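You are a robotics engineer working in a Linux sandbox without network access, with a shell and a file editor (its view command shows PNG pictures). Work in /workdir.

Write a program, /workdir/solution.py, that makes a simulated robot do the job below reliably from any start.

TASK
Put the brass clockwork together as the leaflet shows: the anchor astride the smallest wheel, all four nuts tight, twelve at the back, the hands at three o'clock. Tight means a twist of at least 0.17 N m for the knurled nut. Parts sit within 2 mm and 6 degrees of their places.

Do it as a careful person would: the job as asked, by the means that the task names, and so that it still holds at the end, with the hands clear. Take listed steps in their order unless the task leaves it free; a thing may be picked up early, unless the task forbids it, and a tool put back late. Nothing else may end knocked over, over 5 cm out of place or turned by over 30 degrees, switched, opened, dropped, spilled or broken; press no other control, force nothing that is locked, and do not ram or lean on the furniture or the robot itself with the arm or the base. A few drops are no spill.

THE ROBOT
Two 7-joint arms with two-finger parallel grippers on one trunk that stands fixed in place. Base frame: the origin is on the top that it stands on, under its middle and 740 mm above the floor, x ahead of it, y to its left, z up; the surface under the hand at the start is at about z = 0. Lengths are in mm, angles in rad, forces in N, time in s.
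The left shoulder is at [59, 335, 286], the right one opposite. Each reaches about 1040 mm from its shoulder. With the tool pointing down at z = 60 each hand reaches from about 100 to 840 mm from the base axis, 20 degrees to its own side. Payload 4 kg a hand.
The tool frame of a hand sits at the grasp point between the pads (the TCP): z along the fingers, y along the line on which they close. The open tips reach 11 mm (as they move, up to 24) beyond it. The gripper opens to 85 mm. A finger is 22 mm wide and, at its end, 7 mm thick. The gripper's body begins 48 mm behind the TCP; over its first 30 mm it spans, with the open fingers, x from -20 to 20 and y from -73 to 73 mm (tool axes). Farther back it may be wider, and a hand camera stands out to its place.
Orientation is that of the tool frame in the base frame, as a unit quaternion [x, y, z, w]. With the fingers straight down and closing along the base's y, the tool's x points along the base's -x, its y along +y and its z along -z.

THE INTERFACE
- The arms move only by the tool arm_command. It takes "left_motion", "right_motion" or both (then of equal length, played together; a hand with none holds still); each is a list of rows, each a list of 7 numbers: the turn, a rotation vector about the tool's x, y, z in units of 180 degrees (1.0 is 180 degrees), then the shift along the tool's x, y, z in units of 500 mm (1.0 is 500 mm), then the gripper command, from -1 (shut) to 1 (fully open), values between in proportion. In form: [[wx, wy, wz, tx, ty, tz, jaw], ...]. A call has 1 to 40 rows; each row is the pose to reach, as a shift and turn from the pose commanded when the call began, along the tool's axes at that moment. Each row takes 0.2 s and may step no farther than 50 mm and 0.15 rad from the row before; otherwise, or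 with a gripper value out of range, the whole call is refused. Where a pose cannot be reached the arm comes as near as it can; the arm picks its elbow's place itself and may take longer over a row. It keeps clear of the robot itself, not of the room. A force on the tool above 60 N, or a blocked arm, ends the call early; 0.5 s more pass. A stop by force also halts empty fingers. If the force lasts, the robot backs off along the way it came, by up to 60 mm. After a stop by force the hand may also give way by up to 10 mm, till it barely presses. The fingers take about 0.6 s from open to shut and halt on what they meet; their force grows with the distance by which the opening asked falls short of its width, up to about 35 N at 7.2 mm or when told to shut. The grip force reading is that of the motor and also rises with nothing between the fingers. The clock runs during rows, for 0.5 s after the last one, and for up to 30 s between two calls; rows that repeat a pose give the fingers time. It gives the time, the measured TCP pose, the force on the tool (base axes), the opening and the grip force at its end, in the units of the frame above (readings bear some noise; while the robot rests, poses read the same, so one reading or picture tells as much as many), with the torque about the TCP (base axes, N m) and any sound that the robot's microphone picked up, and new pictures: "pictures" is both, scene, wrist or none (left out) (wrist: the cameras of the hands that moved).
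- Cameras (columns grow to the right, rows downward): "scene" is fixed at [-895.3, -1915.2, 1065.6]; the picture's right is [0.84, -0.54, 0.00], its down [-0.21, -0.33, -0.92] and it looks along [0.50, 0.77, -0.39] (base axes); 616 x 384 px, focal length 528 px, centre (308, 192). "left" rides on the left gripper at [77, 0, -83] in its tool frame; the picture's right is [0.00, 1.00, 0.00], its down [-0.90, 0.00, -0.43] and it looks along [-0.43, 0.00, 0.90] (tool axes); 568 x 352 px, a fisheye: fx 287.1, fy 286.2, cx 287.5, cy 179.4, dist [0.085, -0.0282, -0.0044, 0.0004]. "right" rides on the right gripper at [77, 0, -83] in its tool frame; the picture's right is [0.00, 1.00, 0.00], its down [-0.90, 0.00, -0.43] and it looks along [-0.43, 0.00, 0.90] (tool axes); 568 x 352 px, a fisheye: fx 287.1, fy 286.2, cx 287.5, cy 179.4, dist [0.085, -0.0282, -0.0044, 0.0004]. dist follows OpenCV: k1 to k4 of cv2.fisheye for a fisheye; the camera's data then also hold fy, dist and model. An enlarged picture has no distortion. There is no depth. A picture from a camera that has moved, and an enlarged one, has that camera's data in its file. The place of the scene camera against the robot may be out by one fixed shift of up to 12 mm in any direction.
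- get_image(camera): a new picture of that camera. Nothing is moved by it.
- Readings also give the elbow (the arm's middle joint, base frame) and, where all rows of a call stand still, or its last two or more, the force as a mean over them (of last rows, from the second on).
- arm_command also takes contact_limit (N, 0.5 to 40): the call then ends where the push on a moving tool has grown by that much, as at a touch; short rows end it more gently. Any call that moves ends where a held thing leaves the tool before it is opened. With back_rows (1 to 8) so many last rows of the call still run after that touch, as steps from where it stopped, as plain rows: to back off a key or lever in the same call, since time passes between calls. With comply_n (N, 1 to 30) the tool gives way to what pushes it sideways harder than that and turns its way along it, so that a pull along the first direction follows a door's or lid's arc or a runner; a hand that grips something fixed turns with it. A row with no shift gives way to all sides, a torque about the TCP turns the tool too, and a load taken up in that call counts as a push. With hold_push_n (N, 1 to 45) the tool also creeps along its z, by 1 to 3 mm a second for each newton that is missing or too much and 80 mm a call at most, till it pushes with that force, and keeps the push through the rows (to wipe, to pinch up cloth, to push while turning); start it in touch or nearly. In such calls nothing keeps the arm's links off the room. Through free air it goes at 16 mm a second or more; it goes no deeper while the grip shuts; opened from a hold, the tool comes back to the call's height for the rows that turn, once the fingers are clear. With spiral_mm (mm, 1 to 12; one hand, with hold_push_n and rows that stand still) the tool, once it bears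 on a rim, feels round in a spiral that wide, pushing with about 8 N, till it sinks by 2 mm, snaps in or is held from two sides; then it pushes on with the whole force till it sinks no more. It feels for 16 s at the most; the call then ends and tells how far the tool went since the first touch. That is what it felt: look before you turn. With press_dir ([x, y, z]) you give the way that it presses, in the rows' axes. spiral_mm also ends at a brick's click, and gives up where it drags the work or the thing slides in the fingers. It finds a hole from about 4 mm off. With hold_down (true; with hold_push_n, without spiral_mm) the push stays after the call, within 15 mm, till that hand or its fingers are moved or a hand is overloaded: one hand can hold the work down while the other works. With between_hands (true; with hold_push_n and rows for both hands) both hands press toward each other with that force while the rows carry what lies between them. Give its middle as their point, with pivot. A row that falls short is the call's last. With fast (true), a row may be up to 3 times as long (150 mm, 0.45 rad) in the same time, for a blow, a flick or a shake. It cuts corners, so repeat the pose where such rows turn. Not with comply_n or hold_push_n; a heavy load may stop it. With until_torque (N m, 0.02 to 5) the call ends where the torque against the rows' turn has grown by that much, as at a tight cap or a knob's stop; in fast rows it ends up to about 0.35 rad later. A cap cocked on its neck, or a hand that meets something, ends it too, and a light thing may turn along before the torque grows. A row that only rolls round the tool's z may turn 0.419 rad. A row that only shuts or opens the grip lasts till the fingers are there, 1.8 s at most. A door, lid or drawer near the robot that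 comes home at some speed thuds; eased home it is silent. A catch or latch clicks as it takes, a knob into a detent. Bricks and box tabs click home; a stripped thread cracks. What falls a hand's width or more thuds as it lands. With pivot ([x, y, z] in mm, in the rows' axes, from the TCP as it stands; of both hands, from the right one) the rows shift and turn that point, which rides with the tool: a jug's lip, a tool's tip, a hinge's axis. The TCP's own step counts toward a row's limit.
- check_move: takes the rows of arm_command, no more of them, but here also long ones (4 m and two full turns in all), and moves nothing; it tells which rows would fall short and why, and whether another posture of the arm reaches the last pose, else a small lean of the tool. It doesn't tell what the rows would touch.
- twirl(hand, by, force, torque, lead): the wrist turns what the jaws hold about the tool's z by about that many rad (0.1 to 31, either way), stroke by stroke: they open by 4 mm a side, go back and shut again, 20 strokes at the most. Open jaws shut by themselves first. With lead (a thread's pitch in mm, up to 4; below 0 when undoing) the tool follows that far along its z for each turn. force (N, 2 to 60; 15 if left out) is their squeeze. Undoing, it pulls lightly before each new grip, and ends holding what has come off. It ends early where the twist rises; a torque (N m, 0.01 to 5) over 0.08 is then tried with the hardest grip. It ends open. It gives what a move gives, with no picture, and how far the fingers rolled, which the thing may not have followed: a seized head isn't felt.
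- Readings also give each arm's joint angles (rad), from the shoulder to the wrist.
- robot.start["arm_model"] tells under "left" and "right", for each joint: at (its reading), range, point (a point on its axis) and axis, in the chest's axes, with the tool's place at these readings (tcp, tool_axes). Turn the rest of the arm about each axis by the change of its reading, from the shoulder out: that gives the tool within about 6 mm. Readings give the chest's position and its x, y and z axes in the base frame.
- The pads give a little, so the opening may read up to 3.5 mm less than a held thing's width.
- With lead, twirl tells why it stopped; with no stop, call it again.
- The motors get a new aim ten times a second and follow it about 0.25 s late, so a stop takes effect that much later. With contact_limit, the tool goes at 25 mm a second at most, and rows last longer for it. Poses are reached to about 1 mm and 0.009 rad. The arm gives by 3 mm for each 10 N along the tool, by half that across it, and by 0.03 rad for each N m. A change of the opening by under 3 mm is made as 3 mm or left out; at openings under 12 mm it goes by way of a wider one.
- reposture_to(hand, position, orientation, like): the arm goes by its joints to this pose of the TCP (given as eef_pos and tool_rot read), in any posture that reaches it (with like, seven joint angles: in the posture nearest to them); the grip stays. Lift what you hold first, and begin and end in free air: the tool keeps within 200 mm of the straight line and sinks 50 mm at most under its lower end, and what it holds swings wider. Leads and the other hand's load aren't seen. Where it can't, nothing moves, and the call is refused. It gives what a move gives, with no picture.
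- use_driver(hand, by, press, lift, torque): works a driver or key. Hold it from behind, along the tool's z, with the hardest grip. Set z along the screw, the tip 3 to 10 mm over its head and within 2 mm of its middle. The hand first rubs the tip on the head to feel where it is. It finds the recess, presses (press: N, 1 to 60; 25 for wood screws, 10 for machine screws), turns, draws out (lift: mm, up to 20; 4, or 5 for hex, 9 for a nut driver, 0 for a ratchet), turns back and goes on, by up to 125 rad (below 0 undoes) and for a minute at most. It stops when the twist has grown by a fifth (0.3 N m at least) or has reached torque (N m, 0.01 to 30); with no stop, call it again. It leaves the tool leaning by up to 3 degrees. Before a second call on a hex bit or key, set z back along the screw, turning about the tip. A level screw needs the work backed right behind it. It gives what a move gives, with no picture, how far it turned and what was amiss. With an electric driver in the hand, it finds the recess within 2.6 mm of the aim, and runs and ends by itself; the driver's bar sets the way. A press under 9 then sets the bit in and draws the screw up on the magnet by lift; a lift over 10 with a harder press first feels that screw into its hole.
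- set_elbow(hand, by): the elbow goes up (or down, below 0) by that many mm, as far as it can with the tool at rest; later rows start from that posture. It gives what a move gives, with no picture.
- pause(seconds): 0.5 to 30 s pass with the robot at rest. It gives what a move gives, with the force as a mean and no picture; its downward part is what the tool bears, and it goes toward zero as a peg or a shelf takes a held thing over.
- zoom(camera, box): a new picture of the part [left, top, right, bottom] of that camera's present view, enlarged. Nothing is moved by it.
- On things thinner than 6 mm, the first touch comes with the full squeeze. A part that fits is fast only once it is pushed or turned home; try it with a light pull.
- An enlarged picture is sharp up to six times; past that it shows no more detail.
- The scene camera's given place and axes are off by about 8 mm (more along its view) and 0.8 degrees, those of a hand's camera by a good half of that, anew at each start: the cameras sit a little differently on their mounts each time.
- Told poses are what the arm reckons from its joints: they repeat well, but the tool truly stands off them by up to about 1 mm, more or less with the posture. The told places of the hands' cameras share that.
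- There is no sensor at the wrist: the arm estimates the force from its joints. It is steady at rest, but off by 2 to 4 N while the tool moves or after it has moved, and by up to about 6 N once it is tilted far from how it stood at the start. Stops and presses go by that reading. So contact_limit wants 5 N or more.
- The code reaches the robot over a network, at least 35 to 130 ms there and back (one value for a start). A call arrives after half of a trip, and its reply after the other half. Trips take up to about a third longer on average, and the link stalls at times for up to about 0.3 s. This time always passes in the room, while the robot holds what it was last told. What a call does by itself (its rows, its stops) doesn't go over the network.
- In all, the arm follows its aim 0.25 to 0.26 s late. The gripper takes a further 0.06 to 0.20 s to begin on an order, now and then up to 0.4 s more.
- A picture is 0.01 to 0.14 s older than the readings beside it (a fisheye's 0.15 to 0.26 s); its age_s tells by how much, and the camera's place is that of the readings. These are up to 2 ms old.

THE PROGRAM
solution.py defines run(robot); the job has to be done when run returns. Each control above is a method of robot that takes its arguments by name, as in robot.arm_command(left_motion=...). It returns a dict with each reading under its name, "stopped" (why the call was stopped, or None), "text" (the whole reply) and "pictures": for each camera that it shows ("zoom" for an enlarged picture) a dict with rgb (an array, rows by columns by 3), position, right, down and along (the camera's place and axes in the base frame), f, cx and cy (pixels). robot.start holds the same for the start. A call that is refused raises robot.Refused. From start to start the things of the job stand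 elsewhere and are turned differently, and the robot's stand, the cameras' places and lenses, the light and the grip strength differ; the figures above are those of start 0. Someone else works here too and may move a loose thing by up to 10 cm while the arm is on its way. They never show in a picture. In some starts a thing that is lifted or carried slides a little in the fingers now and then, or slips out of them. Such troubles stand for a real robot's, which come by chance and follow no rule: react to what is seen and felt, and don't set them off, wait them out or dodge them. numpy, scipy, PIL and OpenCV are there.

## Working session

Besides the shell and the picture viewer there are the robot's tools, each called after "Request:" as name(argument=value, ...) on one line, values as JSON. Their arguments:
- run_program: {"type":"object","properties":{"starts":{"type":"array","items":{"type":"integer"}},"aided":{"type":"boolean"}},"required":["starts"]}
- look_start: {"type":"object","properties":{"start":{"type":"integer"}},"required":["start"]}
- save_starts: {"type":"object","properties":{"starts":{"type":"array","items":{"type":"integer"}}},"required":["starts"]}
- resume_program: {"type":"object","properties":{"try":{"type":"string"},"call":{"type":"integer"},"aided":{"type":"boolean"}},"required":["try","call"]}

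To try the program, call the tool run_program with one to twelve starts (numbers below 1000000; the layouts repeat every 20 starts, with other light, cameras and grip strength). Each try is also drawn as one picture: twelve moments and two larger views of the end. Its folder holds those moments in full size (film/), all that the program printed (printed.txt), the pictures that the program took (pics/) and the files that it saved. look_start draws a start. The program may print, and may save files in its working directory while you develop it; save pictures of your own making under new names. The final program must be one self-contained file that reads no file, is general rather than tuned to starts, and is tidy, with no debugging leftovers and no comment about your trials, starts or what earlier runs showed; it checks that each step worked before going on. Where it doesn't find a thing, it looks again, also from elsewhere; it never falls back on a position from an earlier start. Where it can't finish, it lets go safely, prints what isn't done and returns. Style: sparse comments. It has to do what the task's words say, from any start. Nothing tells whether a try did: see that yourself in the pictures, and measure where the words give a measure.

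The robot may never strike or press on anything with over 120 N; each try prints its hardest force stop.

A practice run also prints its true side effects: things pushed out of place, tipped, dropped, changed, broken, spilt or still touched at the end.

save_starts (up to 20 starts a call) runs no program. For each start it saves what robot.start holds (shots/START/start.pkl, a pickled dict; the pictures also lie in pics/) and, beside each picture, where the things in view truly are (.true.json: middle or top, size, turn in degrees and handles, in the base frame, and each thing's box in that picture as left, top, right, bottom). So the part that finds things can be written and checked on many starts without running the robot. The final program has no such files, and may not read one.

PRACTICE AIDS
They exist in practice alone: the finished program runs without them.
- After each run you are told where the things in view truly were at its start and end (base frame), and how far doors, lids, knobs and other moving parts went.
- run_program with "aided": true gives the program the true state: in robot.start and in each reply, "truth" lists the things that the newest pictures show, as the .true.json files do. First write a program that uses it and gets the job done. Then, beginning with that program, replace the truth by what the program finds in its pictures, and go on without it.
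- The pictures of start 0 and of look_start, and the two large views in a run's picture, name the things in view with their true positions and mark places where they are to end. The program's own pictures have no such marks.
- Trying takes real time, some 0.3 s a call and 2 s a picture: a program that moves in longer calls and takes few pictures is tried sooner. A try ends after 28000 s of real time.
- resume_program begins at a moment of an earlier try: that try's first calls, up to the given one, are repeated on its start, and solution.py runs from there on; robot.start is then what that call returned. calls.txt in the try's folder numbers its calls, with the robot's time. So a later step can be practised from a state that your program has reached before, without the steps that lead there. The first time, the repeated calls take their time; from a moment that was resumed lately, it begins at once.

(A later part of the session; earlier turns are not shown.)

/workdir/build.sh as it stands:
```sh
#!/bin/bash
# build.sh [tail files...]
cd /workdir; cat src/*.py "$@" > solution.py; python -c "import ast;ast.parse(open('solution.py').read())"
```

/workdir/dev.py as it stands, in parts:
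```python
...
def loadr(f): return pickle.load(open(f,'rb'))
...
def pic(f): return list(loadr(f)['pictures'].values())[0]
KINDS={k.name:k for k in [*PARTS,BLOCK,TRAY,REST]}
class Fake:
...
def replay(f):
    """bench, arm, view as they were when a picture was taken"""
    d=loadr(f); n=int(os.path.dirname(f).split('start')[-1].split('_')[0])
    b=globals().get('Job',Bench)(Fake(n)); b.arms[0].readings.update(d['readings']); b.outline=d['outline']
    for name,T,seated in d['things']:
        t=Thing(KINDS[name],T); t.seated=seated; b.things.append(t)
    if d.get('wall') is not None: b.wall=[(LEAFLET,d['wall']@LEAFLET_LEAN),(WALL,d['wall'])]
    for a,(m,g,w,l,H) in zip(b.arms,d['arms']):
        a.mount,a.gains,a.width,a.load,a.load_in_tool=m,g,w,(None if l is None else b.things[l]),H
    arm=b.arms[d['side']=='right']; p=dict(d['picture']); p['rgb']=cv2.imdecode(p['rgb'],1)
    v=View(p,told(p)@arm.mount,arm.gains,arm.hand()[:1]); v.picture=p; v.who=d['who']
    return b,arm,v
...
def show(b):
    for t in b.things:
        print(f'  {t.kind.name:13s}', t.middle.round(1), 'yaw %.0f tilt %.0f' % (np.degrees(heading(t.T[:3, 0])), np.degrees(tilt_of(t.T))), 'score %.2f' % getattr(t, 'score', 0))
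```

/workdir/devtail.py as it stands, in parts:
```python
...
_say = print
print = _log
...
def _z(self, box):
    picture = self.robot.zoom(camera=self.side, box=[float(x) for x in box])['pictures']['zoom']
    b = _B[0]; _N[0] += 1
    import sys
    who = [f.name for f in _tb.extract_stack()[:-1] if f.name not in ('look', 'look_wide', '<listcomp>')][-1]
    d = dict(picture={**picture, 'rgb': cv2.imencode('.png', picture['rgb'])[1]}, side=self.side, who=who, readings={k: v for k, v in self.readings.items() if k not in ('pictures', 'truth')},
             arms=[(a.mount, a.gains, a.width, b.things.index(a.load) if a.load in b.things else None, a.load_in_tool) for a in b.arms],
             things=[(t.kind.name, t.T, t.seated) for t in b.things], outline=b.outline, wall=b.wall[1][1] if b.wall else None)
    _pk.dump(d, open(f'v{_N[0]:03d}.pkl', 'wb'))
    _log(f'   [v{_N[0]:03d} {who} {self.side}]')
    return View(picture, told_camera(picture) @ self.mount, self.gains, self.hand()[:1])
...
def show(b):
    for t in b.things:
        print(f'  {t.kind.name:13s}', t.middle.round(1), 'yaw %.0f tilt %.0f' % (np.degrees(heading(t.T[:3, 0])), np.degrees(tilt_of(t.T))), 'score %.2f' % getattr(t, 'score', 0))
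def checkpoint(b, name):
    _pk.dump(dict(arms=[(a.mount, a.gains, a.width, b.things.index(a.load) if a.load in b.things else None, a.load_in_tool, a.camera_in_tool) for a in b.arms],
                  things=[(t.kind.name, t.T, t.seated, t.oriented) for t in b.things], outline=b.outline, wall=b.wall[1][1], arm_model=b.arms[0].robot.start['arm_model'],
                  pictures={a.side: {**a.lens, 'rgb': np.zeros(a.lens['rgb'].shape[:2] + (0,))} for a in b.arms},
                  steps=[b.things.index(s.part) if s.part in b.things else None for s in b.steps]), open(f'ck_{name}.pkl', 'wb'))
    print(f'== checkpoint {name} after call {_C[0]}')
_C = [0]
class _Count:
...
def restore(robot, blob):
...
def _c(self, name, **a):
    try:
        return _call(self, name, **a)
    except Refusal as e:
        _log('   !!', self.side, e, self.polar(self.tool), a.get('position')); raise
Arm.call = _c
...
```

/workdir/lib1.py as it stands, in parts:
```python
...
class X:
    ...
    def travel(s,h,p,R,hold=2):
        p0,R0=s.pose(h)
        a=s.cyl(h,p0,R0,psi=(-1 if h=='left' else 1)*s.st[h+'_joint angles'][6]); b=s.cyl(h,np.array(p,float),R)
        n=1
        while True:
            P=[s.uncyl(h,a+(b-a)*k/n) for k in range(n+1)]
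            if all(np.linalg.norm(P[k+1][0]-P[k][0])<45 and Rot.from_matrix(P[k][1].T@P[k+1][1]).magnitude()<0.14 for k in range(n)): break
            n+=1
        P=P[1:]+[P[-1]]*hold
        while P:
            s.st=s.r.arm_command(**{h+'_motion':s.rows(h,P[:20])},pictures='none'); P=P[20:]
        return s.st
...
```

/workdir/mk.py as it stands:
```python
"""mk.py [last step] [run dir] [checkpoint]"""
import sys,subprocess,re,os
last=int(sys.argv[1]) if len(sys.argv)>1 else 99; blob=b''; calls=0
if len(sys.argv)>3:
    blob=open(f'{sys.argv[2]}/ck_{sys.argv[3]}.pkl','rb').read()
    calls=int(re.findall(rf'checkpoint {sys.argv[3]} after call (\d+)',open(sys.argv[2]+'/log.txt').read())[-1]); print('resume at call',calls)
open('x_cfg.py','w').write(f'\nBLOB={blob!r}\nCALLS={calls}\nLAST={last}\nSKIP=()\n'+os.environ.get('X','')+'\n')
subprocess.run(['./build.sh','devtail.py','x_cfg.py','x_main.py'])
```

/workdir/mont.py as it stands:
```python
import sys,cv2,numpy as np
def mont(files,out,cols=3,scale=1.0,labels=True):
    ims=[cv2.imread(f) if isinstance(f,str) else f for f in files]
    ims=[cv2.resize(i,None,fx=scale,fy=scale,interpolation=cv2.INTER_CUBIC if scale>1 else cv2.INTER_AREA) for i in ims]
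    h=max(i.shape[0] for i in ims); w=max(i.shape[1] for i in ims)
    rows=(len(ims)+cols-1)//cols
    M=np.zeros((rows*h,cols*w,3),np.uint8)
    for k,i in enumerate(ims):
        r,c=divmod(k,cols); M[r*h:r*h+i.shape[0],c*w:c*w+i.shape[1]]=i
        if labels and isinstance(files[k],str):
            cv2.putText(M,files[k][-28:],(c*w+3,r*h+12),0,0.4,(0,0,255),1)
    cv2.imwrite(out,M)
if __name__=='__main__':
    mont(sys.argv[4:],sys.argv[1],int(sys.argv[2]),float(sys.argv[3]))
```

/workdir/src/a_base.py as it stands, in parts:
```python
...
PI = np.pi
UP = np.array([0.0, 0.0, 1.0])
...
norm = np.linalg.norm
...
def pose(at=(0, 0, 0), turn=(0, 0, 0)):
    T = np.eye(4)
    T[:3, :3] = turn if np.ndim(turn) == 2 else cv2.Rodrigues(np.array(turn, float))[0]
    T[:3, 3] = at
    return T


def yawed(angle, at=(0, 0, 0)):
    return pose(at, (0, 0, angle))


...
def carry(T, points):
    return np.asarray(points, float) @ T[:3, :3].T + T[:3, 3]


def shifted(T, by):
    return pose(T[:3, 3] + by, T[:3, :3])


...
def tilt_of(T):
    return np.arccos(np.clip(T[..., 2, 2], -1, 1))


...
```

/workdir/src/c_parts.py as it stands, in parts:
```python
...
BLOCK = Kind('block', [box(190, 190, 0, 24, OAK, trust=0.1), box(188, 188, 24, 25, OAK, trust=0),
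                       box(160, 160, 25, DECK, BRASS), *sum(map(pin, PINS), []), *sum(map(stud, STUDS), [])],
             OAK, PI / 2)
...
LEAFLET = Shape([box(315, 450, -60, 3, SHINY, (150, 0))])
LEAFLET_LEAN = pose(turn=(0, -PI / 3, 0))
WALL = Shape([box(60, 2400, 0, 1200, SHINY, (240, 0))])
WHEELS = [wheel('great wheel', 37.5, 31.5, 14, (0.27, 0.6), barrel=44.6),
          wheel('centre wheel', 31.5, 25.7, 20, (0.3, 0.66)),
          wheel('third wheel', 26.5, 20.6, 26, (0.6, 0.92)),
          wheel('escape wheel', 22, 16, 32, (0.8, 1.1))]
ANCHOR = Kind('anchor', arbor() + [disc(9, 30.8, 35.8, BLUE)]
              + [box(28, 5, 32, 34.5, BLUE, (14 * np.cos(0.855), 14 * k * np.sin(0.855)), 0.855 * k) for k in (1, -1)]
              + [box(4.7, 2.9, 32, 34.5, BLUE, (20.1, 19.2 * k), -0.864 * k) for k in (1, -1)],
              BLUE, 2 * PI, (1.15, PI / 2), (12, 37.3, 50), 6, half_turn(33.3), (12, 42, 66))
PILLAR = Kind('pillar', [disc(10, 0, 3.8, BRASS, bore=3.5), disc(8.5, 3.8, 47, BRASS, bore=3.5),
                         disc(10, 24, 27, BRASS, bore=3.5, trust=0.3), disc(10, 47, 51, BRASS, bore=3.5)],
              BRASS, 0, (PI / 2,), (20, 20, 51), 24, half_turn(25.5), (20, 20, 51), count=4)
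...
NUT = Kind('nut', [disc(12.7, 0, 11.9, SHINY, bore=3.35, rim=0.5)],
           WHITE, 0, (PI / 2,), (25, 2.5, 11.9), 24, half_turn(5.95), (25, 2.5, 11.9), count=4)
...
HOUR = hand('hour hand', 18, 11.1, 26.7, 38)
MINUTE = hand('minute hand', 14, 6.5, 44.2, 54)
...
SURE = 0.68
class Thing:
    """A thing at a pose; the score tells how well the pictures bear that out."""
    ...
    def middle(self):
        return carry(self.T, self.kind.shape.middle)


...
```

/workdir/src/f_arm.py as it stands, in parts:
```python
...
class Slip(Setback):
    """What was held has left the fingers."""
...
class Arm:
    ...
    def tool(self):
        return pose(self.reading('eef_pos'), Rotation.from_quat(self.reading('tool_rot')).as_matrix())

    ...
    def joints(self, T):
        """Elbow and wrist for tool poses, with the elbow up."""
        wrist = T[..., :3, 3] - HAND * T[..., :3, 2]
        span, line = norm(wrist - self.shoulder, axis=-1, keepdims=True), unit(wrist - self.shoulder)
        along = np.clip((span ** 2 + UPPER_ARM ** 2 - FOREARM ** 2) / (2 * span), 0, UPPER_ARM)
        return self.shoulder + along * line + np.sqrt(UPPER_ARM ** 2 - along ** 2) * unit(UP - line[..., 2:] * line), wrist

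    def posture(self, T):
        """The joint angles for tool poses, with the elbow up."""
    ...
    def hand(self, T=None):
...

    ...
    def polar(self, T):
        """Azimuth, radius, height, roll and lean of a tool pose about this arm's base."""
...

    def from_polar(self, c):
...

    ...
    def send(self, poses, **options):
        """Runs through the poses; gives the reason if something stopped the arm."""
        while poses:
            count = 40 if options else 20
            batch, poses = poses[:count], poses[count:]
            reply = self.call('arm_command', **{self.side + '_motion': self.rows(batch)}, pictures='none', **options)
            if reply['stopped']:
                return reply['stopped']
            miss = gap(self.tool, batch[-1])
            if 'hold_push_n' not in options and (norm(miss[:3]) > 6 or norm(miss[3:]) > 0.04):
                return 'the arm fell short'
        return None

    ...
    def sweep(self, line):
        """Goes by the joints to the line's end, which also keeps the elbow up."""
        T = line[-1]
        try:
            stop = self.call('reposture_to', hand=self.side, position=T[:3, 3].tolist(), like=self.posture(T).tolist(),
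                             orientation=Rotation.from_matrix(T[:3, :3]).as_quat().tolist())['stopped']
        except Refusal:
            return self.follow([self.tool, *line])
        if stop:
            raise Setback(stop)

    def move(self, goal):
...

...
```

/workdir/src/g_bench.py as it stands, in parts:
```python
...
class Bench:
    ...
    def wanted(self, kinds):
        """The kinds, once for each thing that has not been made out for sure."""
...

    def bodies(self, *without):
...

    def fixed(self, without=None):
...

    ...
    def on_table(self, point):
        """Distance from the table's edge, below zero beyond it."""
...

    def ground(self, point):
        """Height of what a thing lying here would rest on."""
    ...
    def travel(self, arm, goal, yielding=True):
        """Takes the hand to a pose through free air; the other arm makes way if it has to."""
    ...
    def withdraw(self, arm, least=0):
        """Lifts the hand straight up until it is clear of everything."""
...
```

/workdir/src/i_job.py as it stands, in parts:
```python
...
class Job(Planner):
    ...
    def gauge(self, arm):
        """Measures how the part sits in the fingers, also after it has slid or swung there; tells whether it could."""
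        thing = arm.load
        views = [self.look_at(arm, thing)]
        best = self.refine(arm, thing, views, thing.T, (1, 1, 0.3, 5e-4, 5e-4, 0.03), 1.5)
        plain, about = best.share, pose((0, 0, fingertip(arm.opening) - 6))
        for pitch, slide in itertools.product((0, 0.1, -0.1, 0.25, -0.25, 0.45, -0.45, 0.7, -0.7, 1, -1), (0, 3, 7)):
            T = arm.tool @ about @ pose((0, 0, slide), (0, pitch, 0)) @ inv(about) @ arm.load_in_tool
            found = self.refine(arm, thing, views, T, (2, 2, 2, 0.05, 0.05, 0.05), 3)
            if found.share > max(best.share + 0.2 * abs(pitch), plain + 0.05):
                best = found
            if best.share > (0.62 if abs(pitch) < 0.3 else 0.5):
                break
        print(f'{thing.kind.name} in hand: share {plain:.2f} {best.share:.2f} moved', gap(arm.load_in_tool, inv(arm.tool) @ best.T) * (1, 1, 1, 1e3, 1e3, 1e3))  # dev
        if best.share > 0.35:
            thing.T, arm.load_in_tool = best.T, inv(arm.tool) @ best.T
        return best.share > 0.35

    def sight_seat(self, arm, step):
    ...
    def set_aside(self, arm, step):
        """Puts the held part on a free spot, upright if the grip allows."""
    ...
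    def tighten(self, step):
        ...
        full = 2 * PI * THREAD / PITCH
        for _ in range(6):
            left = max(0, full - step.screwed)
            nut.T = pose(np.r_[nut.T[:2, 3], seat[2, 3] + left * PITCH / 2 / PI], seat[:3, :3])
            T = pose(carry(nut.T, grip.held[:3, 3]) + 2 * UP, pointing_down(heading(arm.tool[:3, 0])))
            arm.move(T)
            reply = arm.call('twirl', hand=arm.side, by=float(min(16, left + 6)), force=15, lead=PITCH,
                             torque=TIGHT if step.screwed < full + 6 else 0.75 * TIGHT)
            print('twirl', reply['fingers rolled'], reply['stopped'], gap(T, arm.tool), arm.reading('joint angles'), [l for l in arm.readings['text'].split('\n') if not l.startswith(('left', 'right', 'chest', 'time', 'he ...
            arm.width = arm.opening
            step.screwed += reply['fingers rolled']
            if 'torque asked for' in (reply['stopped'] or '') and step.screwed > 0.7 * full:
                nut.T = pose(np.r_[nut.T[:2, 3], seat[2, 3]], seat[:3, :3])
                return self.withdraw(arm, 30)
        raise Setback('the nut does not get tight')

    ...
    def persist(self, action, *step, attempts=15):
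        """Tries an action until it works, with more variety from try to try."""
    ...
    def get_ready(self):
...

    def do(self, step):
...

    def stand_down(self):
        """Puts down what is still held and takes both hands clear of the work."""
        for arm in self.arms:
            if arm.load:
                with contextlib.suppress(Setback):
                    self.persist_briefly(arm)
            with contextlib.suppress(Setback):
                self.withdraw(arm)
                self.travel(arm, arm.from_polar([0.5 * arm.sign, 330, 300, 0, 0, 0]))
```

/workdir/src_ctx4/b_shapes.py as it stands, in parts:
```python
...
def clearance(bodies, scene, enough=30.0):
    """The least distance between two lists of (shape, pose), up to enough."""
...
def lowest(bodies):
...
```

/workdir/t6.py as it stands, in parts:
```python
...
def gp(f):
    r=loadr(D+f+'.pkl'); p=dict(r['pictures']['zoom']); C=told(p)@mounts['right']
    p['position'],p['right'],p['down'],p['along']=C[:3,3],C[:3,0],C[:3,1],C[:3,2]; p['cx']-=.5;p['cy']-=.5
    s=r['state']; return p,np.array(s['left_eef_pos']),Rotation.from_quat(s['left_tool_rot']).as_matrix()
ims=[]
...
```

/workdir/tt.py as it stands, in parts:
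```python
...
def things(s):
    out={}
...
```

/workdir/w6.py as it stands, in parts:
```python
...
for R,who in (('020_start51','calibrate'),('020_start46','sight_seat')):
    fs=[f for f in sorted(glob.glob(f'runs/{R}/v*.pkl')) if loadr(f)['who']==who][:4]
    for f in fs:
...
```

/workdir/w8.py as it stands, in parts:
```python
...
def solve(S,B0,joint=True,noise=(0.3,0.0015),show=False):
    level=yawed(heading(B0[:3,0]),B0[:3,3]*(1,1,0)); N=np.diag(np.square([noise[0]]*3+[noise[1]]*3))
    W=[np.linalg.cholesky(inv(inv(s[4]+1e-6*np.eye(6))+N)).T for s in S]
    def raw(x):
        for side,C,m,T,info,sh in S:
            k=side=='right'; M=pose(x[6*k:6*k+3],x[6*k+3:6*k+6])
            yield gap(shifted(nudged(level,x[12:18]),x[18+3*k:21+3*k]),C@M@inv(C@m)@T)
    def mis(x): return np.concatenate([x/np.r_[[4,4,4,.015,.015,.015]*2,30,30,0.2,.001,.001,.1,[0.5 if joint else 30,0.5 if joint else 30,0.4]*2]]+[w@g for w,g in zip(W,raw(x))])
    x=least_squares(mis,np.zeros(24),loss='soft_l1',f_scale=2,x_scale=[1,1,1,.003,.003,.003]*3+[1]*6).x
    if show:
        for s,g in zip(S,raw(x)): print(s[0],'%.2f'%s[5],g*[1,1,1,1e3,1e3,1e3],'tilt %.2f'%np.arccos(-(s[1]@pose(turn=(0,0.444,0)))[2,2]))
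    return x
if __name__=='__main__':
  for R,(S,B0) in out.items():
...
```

```bash
cd /workdir && python - <<'EOF'
s = open('src/i_job.py').read()
a = s.index('    def stand_down(self):')
s = s[:a] + '''    def stand_down(self):
        """Puts down what is still held and takes both hands clear of the work."""
        step = next((step for step in self.steps if not step.done), None)
        for arm in self.arms:
            with contextlib.suppress(Setback):
                self.withdraw(arm)
                if arm.load:
                    self.set_aside(arm, step)
            with contextlib.suppress(Setback):
                if arm.load and not arm.empty:
                    self.lower(arm, arm.tool, -np.arange(2, lowest(arm.hand()) + 4, 2))
                    self.let_go(arm, arm.load)
            arm.load = None
            with contextlib.suppress(Setback):
                self.withdraw(arm)
                self.travel(arm, arm.from_polar([0.5 * arm.sign, 330, 300, 0, 0, 0]))


def run(robot):
    job = Job(robot)
    try:
        job.get_ready()
        for step in job.steps:
            job.do(step)
    except Setback as setback:
        print(f'Giving up: {setback}')
    job.stand_down()
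    undone = [step.kind.name for step in job.steps if not step.done]
    print('Not done: ' + ', '.join(undone) if undone else 'The clockwork is together.')
'''
open('src/i_job.py', 'w').write(s)

s = open('devtail.py').read()
s = s.replace("things=[(t.kind.name, t.T, t.seated) for t in b.things], outline", "things=[(t.kind.name, t.T, t.seated) for t in b.things], scores=[t.score for t in b.things], outline")
s = s.replace("""                  steps=[b.things.index(s.part) if s.part in b.things else None for s in b.steps])""",
 """                  steps=[b.things.index(s.part) if s.part in b.things else None for s in b.steps], scores=[t.score for t in b.things],
                  widths=[a.load_width for a in b.arms], state=[(s.screwed, s.done) for s in b.steps])""")
s = s.replace("""    return b
_send""", """    for t, x in zip(b.things, d.get('scores', ())): t.score = x
    for a, x in zip(b.arms, d.get('widths', ())): a.load_width = x
    for s, x in zip(b.steps, d.get('state', ())): s.screwed, s.done = x
    return b
_send""")
s = s.replace("f.name not in ('look', 'look_wide', '<listcomp>')", "f.name not in ('look', 'look_wide', 'look_at', '<listcomp>')")
open('devtail.py', 'w').write(s)
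s = open('dev.py').read()
s = s.replace("    if d.get('wall') is not None", "    for t,x in zip(b.things,d.get('scores',())): t.score=x\n    if d.get('wall') is not None")
open('dev.py', 'w').write(s)
EOF
cat > x_main.py <<'EOF'

def run(robot):
    robot = _Count(robot)
    try:
        if BLOB:
            b = restore(robot, BLOB); _C[0] = CALLS
        else:
            b = Job(robot)
            b.persist(b.prepare, attempts=5)
            show(b)
            checkpoint(b, 'S')
        try:
            if not any(s.done for s in b.steps):
                with contextlib.suppress(Setback):
                    b.persist(b.face_leaflet, attempts=6)
            for n, step in enumerate(b.steps[:LAST]):
                if not step.done and n not in SKIP:
                    checkpoint(b, n)
                    b.do(step)
            checkpoint(b, LAST)
            _say('ALL DONE')
        except Setback as e:
            print('Giving up', e); _say('GAVE UP', step.kind.name, e)
        b.stand_down()
    except Exception:
        print(_tb.format_exc()); _say(_tb.format_exc()[-100:])
EOF
cat > mock.py <<'EOF'
"""kinematic mock with perfect vision: mock.py ck.pkl [slip rate] [seed]"""
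from dev import *
import dev, sys, time, traceback
LOG=[]
def quiet(*a): LOG.append(' '.join(map(str,a)))
dev.print=quiet
def put(arm,T):
    R=arm.readings; s=arm.side
    R[s+'_eef_pos']=T[:3,3].copy(); R[s+'_tool_rot']=Rotation.from_matrix(T[:3,:3]).as_quat()
    R[s+'_joint angles']=arm.posture(T); R[s+'_elbow']=arm.joints(T)[0]
def call(self,name,**a):
    R=self.readings; s=self.side; reply={'stopped':None,'fingers rolled':16}
    if name=='arm_command':
        rows=a[s+'_motion']; start=self.tool
        P=[start@pose(np.array(r[3:6])*500,np.array(r[:3])*PI) for r in rows]
        for T in P:
            sp=norm(self.joints(T)[1]-self.shoulder)
            if not 235<sp<731: quiet('!! out of reach',s,round(sp),self.polar(T)); break
        put(self,P[-1]); w=(rows[-1][6]+1)*42.5
        R[s+'_grip_width']=w if w>1 else getattr(self,'mock_width',0)
        R['time']+=0.2*len(rows)+0.5
    elif name=='reposture_to':
        j=np.array(R[s+'_joint angles']); put(self,pose(a['position'],Rotation.from_quat(a['orientation']).as_matrix()))
        R['time']+=1+3*np.abs(j-R[s+'_joint angles']).max()
    elif name=='twirl': reply['stopped']='torque asked for'
    if self.load:
        self.load.T=self.tool@self.load_in_tool
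        if self.empty: raise Slip('slip')
    return reply
Arm.call=call
Arm.look=lambda *a:None
def stance_list(kind):
    if kind in WHEELS:
        lv=kind.flip[2,3]/2-1.5; R=kind.radius
        lean=np.arctan2(lv,R-6) if kind is not WHEELS[0] else 0
        return [0,lean,lean,PI-np.arctan2(47-lv,R-6),PI]
    return {ANCHOR:[0,1.5,1.5,1.15,1.9],PILLAR:[0,PI/2,PI/2],NUT:[0,0,PI/2],HOUR:[0,0,PI],MINUTE:[0,0,PI]}.get(kind,[0])
class Mock(Job):
    rate=0; limbo=None
    def land(self,thing,tilt,spread):
        k=thing.kind; c=thing.middle*(1,1,0)
        for n in range(400):
            T=yawed(self.rnd.uniform(0,7))@pose(turn=(0,tilt,0))@yawed(self.rnd.uniform(0,7) if k is not ANCHOR else self.rnd.choice([PI/2,-PI/2]))
            p=c+self.rnd.normal(0,spread+n/4,3)*(1,1,0)
            T=shifted(T,p-carry(T,k.shape.middle)*(1,1,0)+(min(8,self.ground(p))+0.3-lowest([(k.shape,T)]))*UP)
            if self.on_table(p)>40 and clearance([(k.shape,T)],self.bodies(thing)+self.fixed(),1)>0.1: break
        t=Thing(k,T); t.oriented=True; self.limbo.append(t); quiet('landed',k.name,t.middle.round(),'tilt %.2f'%tilt)
    def discover(self,arm,view,kinds=None):
        self.things+=self.limbo; self.limbo=[]
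    def examine(self,arm,thing,views,reach=3): thing.oriented=True; thing.score=1; return True
    def gauge(self,arm): return True
    def sight_seat(self,arm,step): return np.eye(4)
    def sight_block(self,arm): pass
    def lower(self,arm,goal,marks,force=6):
        h=6.4 if arm.load and arm.load.kind is NUT and goal[2,3]>60 else 0
        arm.move(shifted(goal,h*UP)); return h
    def close_on(self,arm,thing,grip,back):
        arm.mock_width=grip.width-1
        ok=super().close_on(arm,thing,grip,back)
        if ok and thing.kind is not BLOCK and self.rnd.random()<self.rate:
            self.withdraw(arm,30); self.land(thing,self.rnd.choice(stance_list(thing.kind)),30); arm.readings[arm.side+'_grip_width']=0; raise Slip('slip')
        return ok
    def let_go(self,arm,thing):
        super().let_go(arm,thing)
        if tilt_of(thing.T)>0.1:
            quiet('tipped at %.2f'%tilt_of(thing.T))
            k=thing.kind; self.land(thing,stance_list(k)[1] if k in WHEELS+[ANCHOR,PILLAR] else 0 if tilt_of(thing.T)<1.15 else PI/2,8)
def load(ck):
    n=int(os.path.dirname(ck).split('start')[-1].split('_')[0]); d=loadr(ck)
    b=Mock(Fake(n)); b.limbo=[]
    for name,T,seated,oriented in d['things']:
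        t=Thing(KINDS_[name],T); t.seated,t.oriented=seated,True; b.things.append(t)
    b.outline=d['outline']; b.wall=[(LEAFLET,d['wall']@LEAFLET_LEAN),(WALL,d['wall'])]
    for a in b.arms: put(a,a.tool)
    return b
def play(ck,rate=0,seed=0):
    b=load(ck); b.rate=rate; b.rnd=np.random.default_rng(seed); LOG.clear(); t0=time.time(); end='done'; step=None
    try:
        with contextlib.suppress(Setback): b.persist(b.face_leaflet,attempts=2)
        for n,step in enumerate(b.steps):
            quiet('==',n); b.persist(b.assemble,step,attempts=8)
            if step.kind is NUT: step.screwed=30; b.persist(b.tighten,step,attempts=2)
            step.done=True
    except Setback as e: end='FAILED '+step.kind.name
    except Exception: end=traceback.format_exc()
    b.stand_down()
    return b,end,time.time()-t0
if __name__=='__main__':
    rate=float(os.environ.get('RATE',0)); seed=int(os.environ.get('SEED',0))
    for ck in sys.argv[1:]:
        b,end,t=play(ck,rate,seed)
        print('##',ck,end,'cpu %.0f sim %.0f'%(t,b.readings['time']),'relays',sum('last False' in l for l in LOG),flush=True)
        last=None
        for l in LOG:
            if l.startswith('=='): n=l
            if os.environ.get('V') or (l.startswith(('Setback','!!','View','turn','landed','tipped')) and 'slip' not in l and l!=last): print('   ',n if 'n' in dir() else '',l[:130])
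            if l.startswith('Setback'): last=l
EOF
sed -i 's/^KINDS={k.name/KINDS_={k.name/; s/KINDS\[name\]/KINDS_[name]/' dev.py
time V=1 python mock.py runs/020_start41/ck_0.pkl | head -70
```

```text
## runs/020_start41/ck_0.pkl Traceback (most recent call last):
  File "/workdir/mock.py", line 81, in play
    quiet('==',n); b.persist(b.assemble,step,attempts=8)
                   ~~~~~~~~~^^^^^^^^^^^^^^^^^^^^^^^^^^^^
  File "/workdir/src/i_job.py", line 434, in persist
    return action(*step)
  File "/workdir/src/i_job.py", line 301, in assemble
    arm = next((arm for arm in self.arms if arm.load), None) or self.fetch(step)
                                                                ~~~~~~~~~~^^^^^^
  File "/workdir/src/i_job.py", line 183, in fetch
    thing = self.locate(step.kind)
  File "/workdir/src/i_job.py", line 72, in locate
    self.survey([kind], shift)
    ~~~~~~~~~~~^^^^^^^^^^^^^^^
  File "/workdir/src/g_bench.py", line 262, in survey
    self.widen_outline(view)
    ~~~~~~~~~~~~~~~~~~^^^^^^
  File "/workdir/src/g_bench.py", line 187, in widen_outline
    green = ((view.paints[..., TABLE] > 0.8) & view.downward).astype(np.uint8)
              ^^^^^^^^^^^
AttributeError: 'NoneType' object has no attribute 'paints'
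 cpu 4 sim 129 relays 0
    == 0 == 0
    == 0 plan great wheel: direct 0.2 relay inf
    == 0 grip: left last True lean 0.00 tool 0.01
    == 0 gripped 11 0.0 [0.0, 0.0, 0.0] [ 0.  0. -0. -0.  0.  0.]
    == 0 confirm [ 0.  0.  0. -0.  0. -0.]
    == 1 == 1
    == 1 plan centre wheel: direct 0.5 relay inf
    == 1 grip: left last True lean 0.00 tool 0.00
    == 1 gripped 11 0.0 [0.0, 0.0, 0.0] [ 0.  0.  0.  0. -0.  0.]
    == 1 confirm [ 0.  0.  0. -0.  0. -0.]
    == 2 == 2
    == 2 plan third wheel: direct 0.7 relay inf
    == 2 grip: right last True lean 0.00 tool 0.02
    == 2 gripped 11 0.1 [0.0, 0.0, 0.0] [-0. -0. -0.  0.  0.  0.]
    == 2 confirm [ 0.  0.  0. -0.  0.  0.]
    == 3 == 3
    == 3 plan escape wheel: direct 1.3 relay inf
    == 3 grip: right last True lean 0.00 tool 0.02
    == 3 gripped 11 0.1 [0.0, 0.0, 0.0] [ 0.  0.  0. -0.  0.  0.]
    == 3 confirm [ 0.  0.  0. -0.  0.  0.]
    == 4 == 4
real	0m4.699s
user	0m4.548s
sys	0m0.158s
```

```bash
cd /workdir && cat > y1.py <<'EOF'
from dev import *
import sys,time
for R in sys.argv[1:]:
    things=None; t0=time.time()
    for f in sorted(glob.glob(f'runs/{R}/v*.pkl')):
        d=loadr(f)
        if d['who']!='survey':
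            if things is not None: break
            continue
        b,arm,v=replay(f)
        if things is not None: b.things=things
        b.discover(arm,v); things=b.things
    print(R,'cpu %.0f'%(time.time()-t0),'missing',[k.name for k in b.wanted(KINDS)])
    for t in b.things:
        if t.score<SURE or tilt_of(t.T)>0.12: print(f'  {t.kind.name:13s}', t.middle.round(1), 'tilt %.0f' % np.degrees(tilt_of(t.T)), 'score %.2f' % t.score)
EOF
python y1.py 020_start40 020_start42 020_start47 020_start54 020_start55 020_start46 020_start51 020_start49
```

```text
020_start40 cpu 25 missing ['centre wheel', 'third wheel', 'anchor', 'minute hand']
  anchor        [ 53.1 236.7  25. ] tilt 0 score 0.67
  minute hand   [518.4 262.8   5. ] tilt 0 score 0.66
  centre wheel  [383.7 342.7  33. ] tilt 1 score 0.61
  third wheel   [251.3 153.7  23.7] tilt 34 score 0.58
020_start42 cpu 18 missing []
  great wheel   [418.7  93.6  29.4] tilt 16 score 0.74
  centre wheel  [389.9 280.3  23.7] tilt 36 score 0.71
020_start47 cpu 15 missing ['anchor']
020_start54 cpu 24 missing ['escape wheel']
  escape wheel  [166.4 314.1  15.9] tilt 65 score 0.67
020_start55 cpu 28 missing ['third wheel', 'anchor', 'hour hand', 'minute hand']
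  anchor        [174.1 343.2  25. ] tilt 0 score 0.63
  hour hand     [436.2 108.4   5. ] tilt 0 score 0.54
  escape wheel  [162.4 178.1  17.8] tilt 59 score 0.71
  minute hand   [489.1 144.7   5. ] tilt 0 score 0.65
  third wheel   [194.4  80.8  33. ] tilt 0 score 0.63
020_start46 cpu 12 missing ['rest', 'hour hand', 'minute hand']
  minute hand   [ 861.3 -122.2    5. ] tilt 0 score 0.67
  hour hand     [ 690.9 -148.9    5. ] tilt 0 score 0.66
020_start51 cpu 21 missing ['escape wheel', 'minute hand']
  minute hand   [534.9 206.1   5.1] tilt 0 score 0.62
  escape wheel  [224.6 245.6  32.9] tilt 0 score 0.63
020_start49 cpu 16 missing ['escape wheel', 'minute hand']
  escape wheel  [843.5 145.5  24.3] tilt 1 score 0.66
  minute hand   [ 778.1 -171.3    5. ] tilt 0 score 0.64
```

```bash
cd /workdir && python mk.py 0
```

```text
(no output)
```

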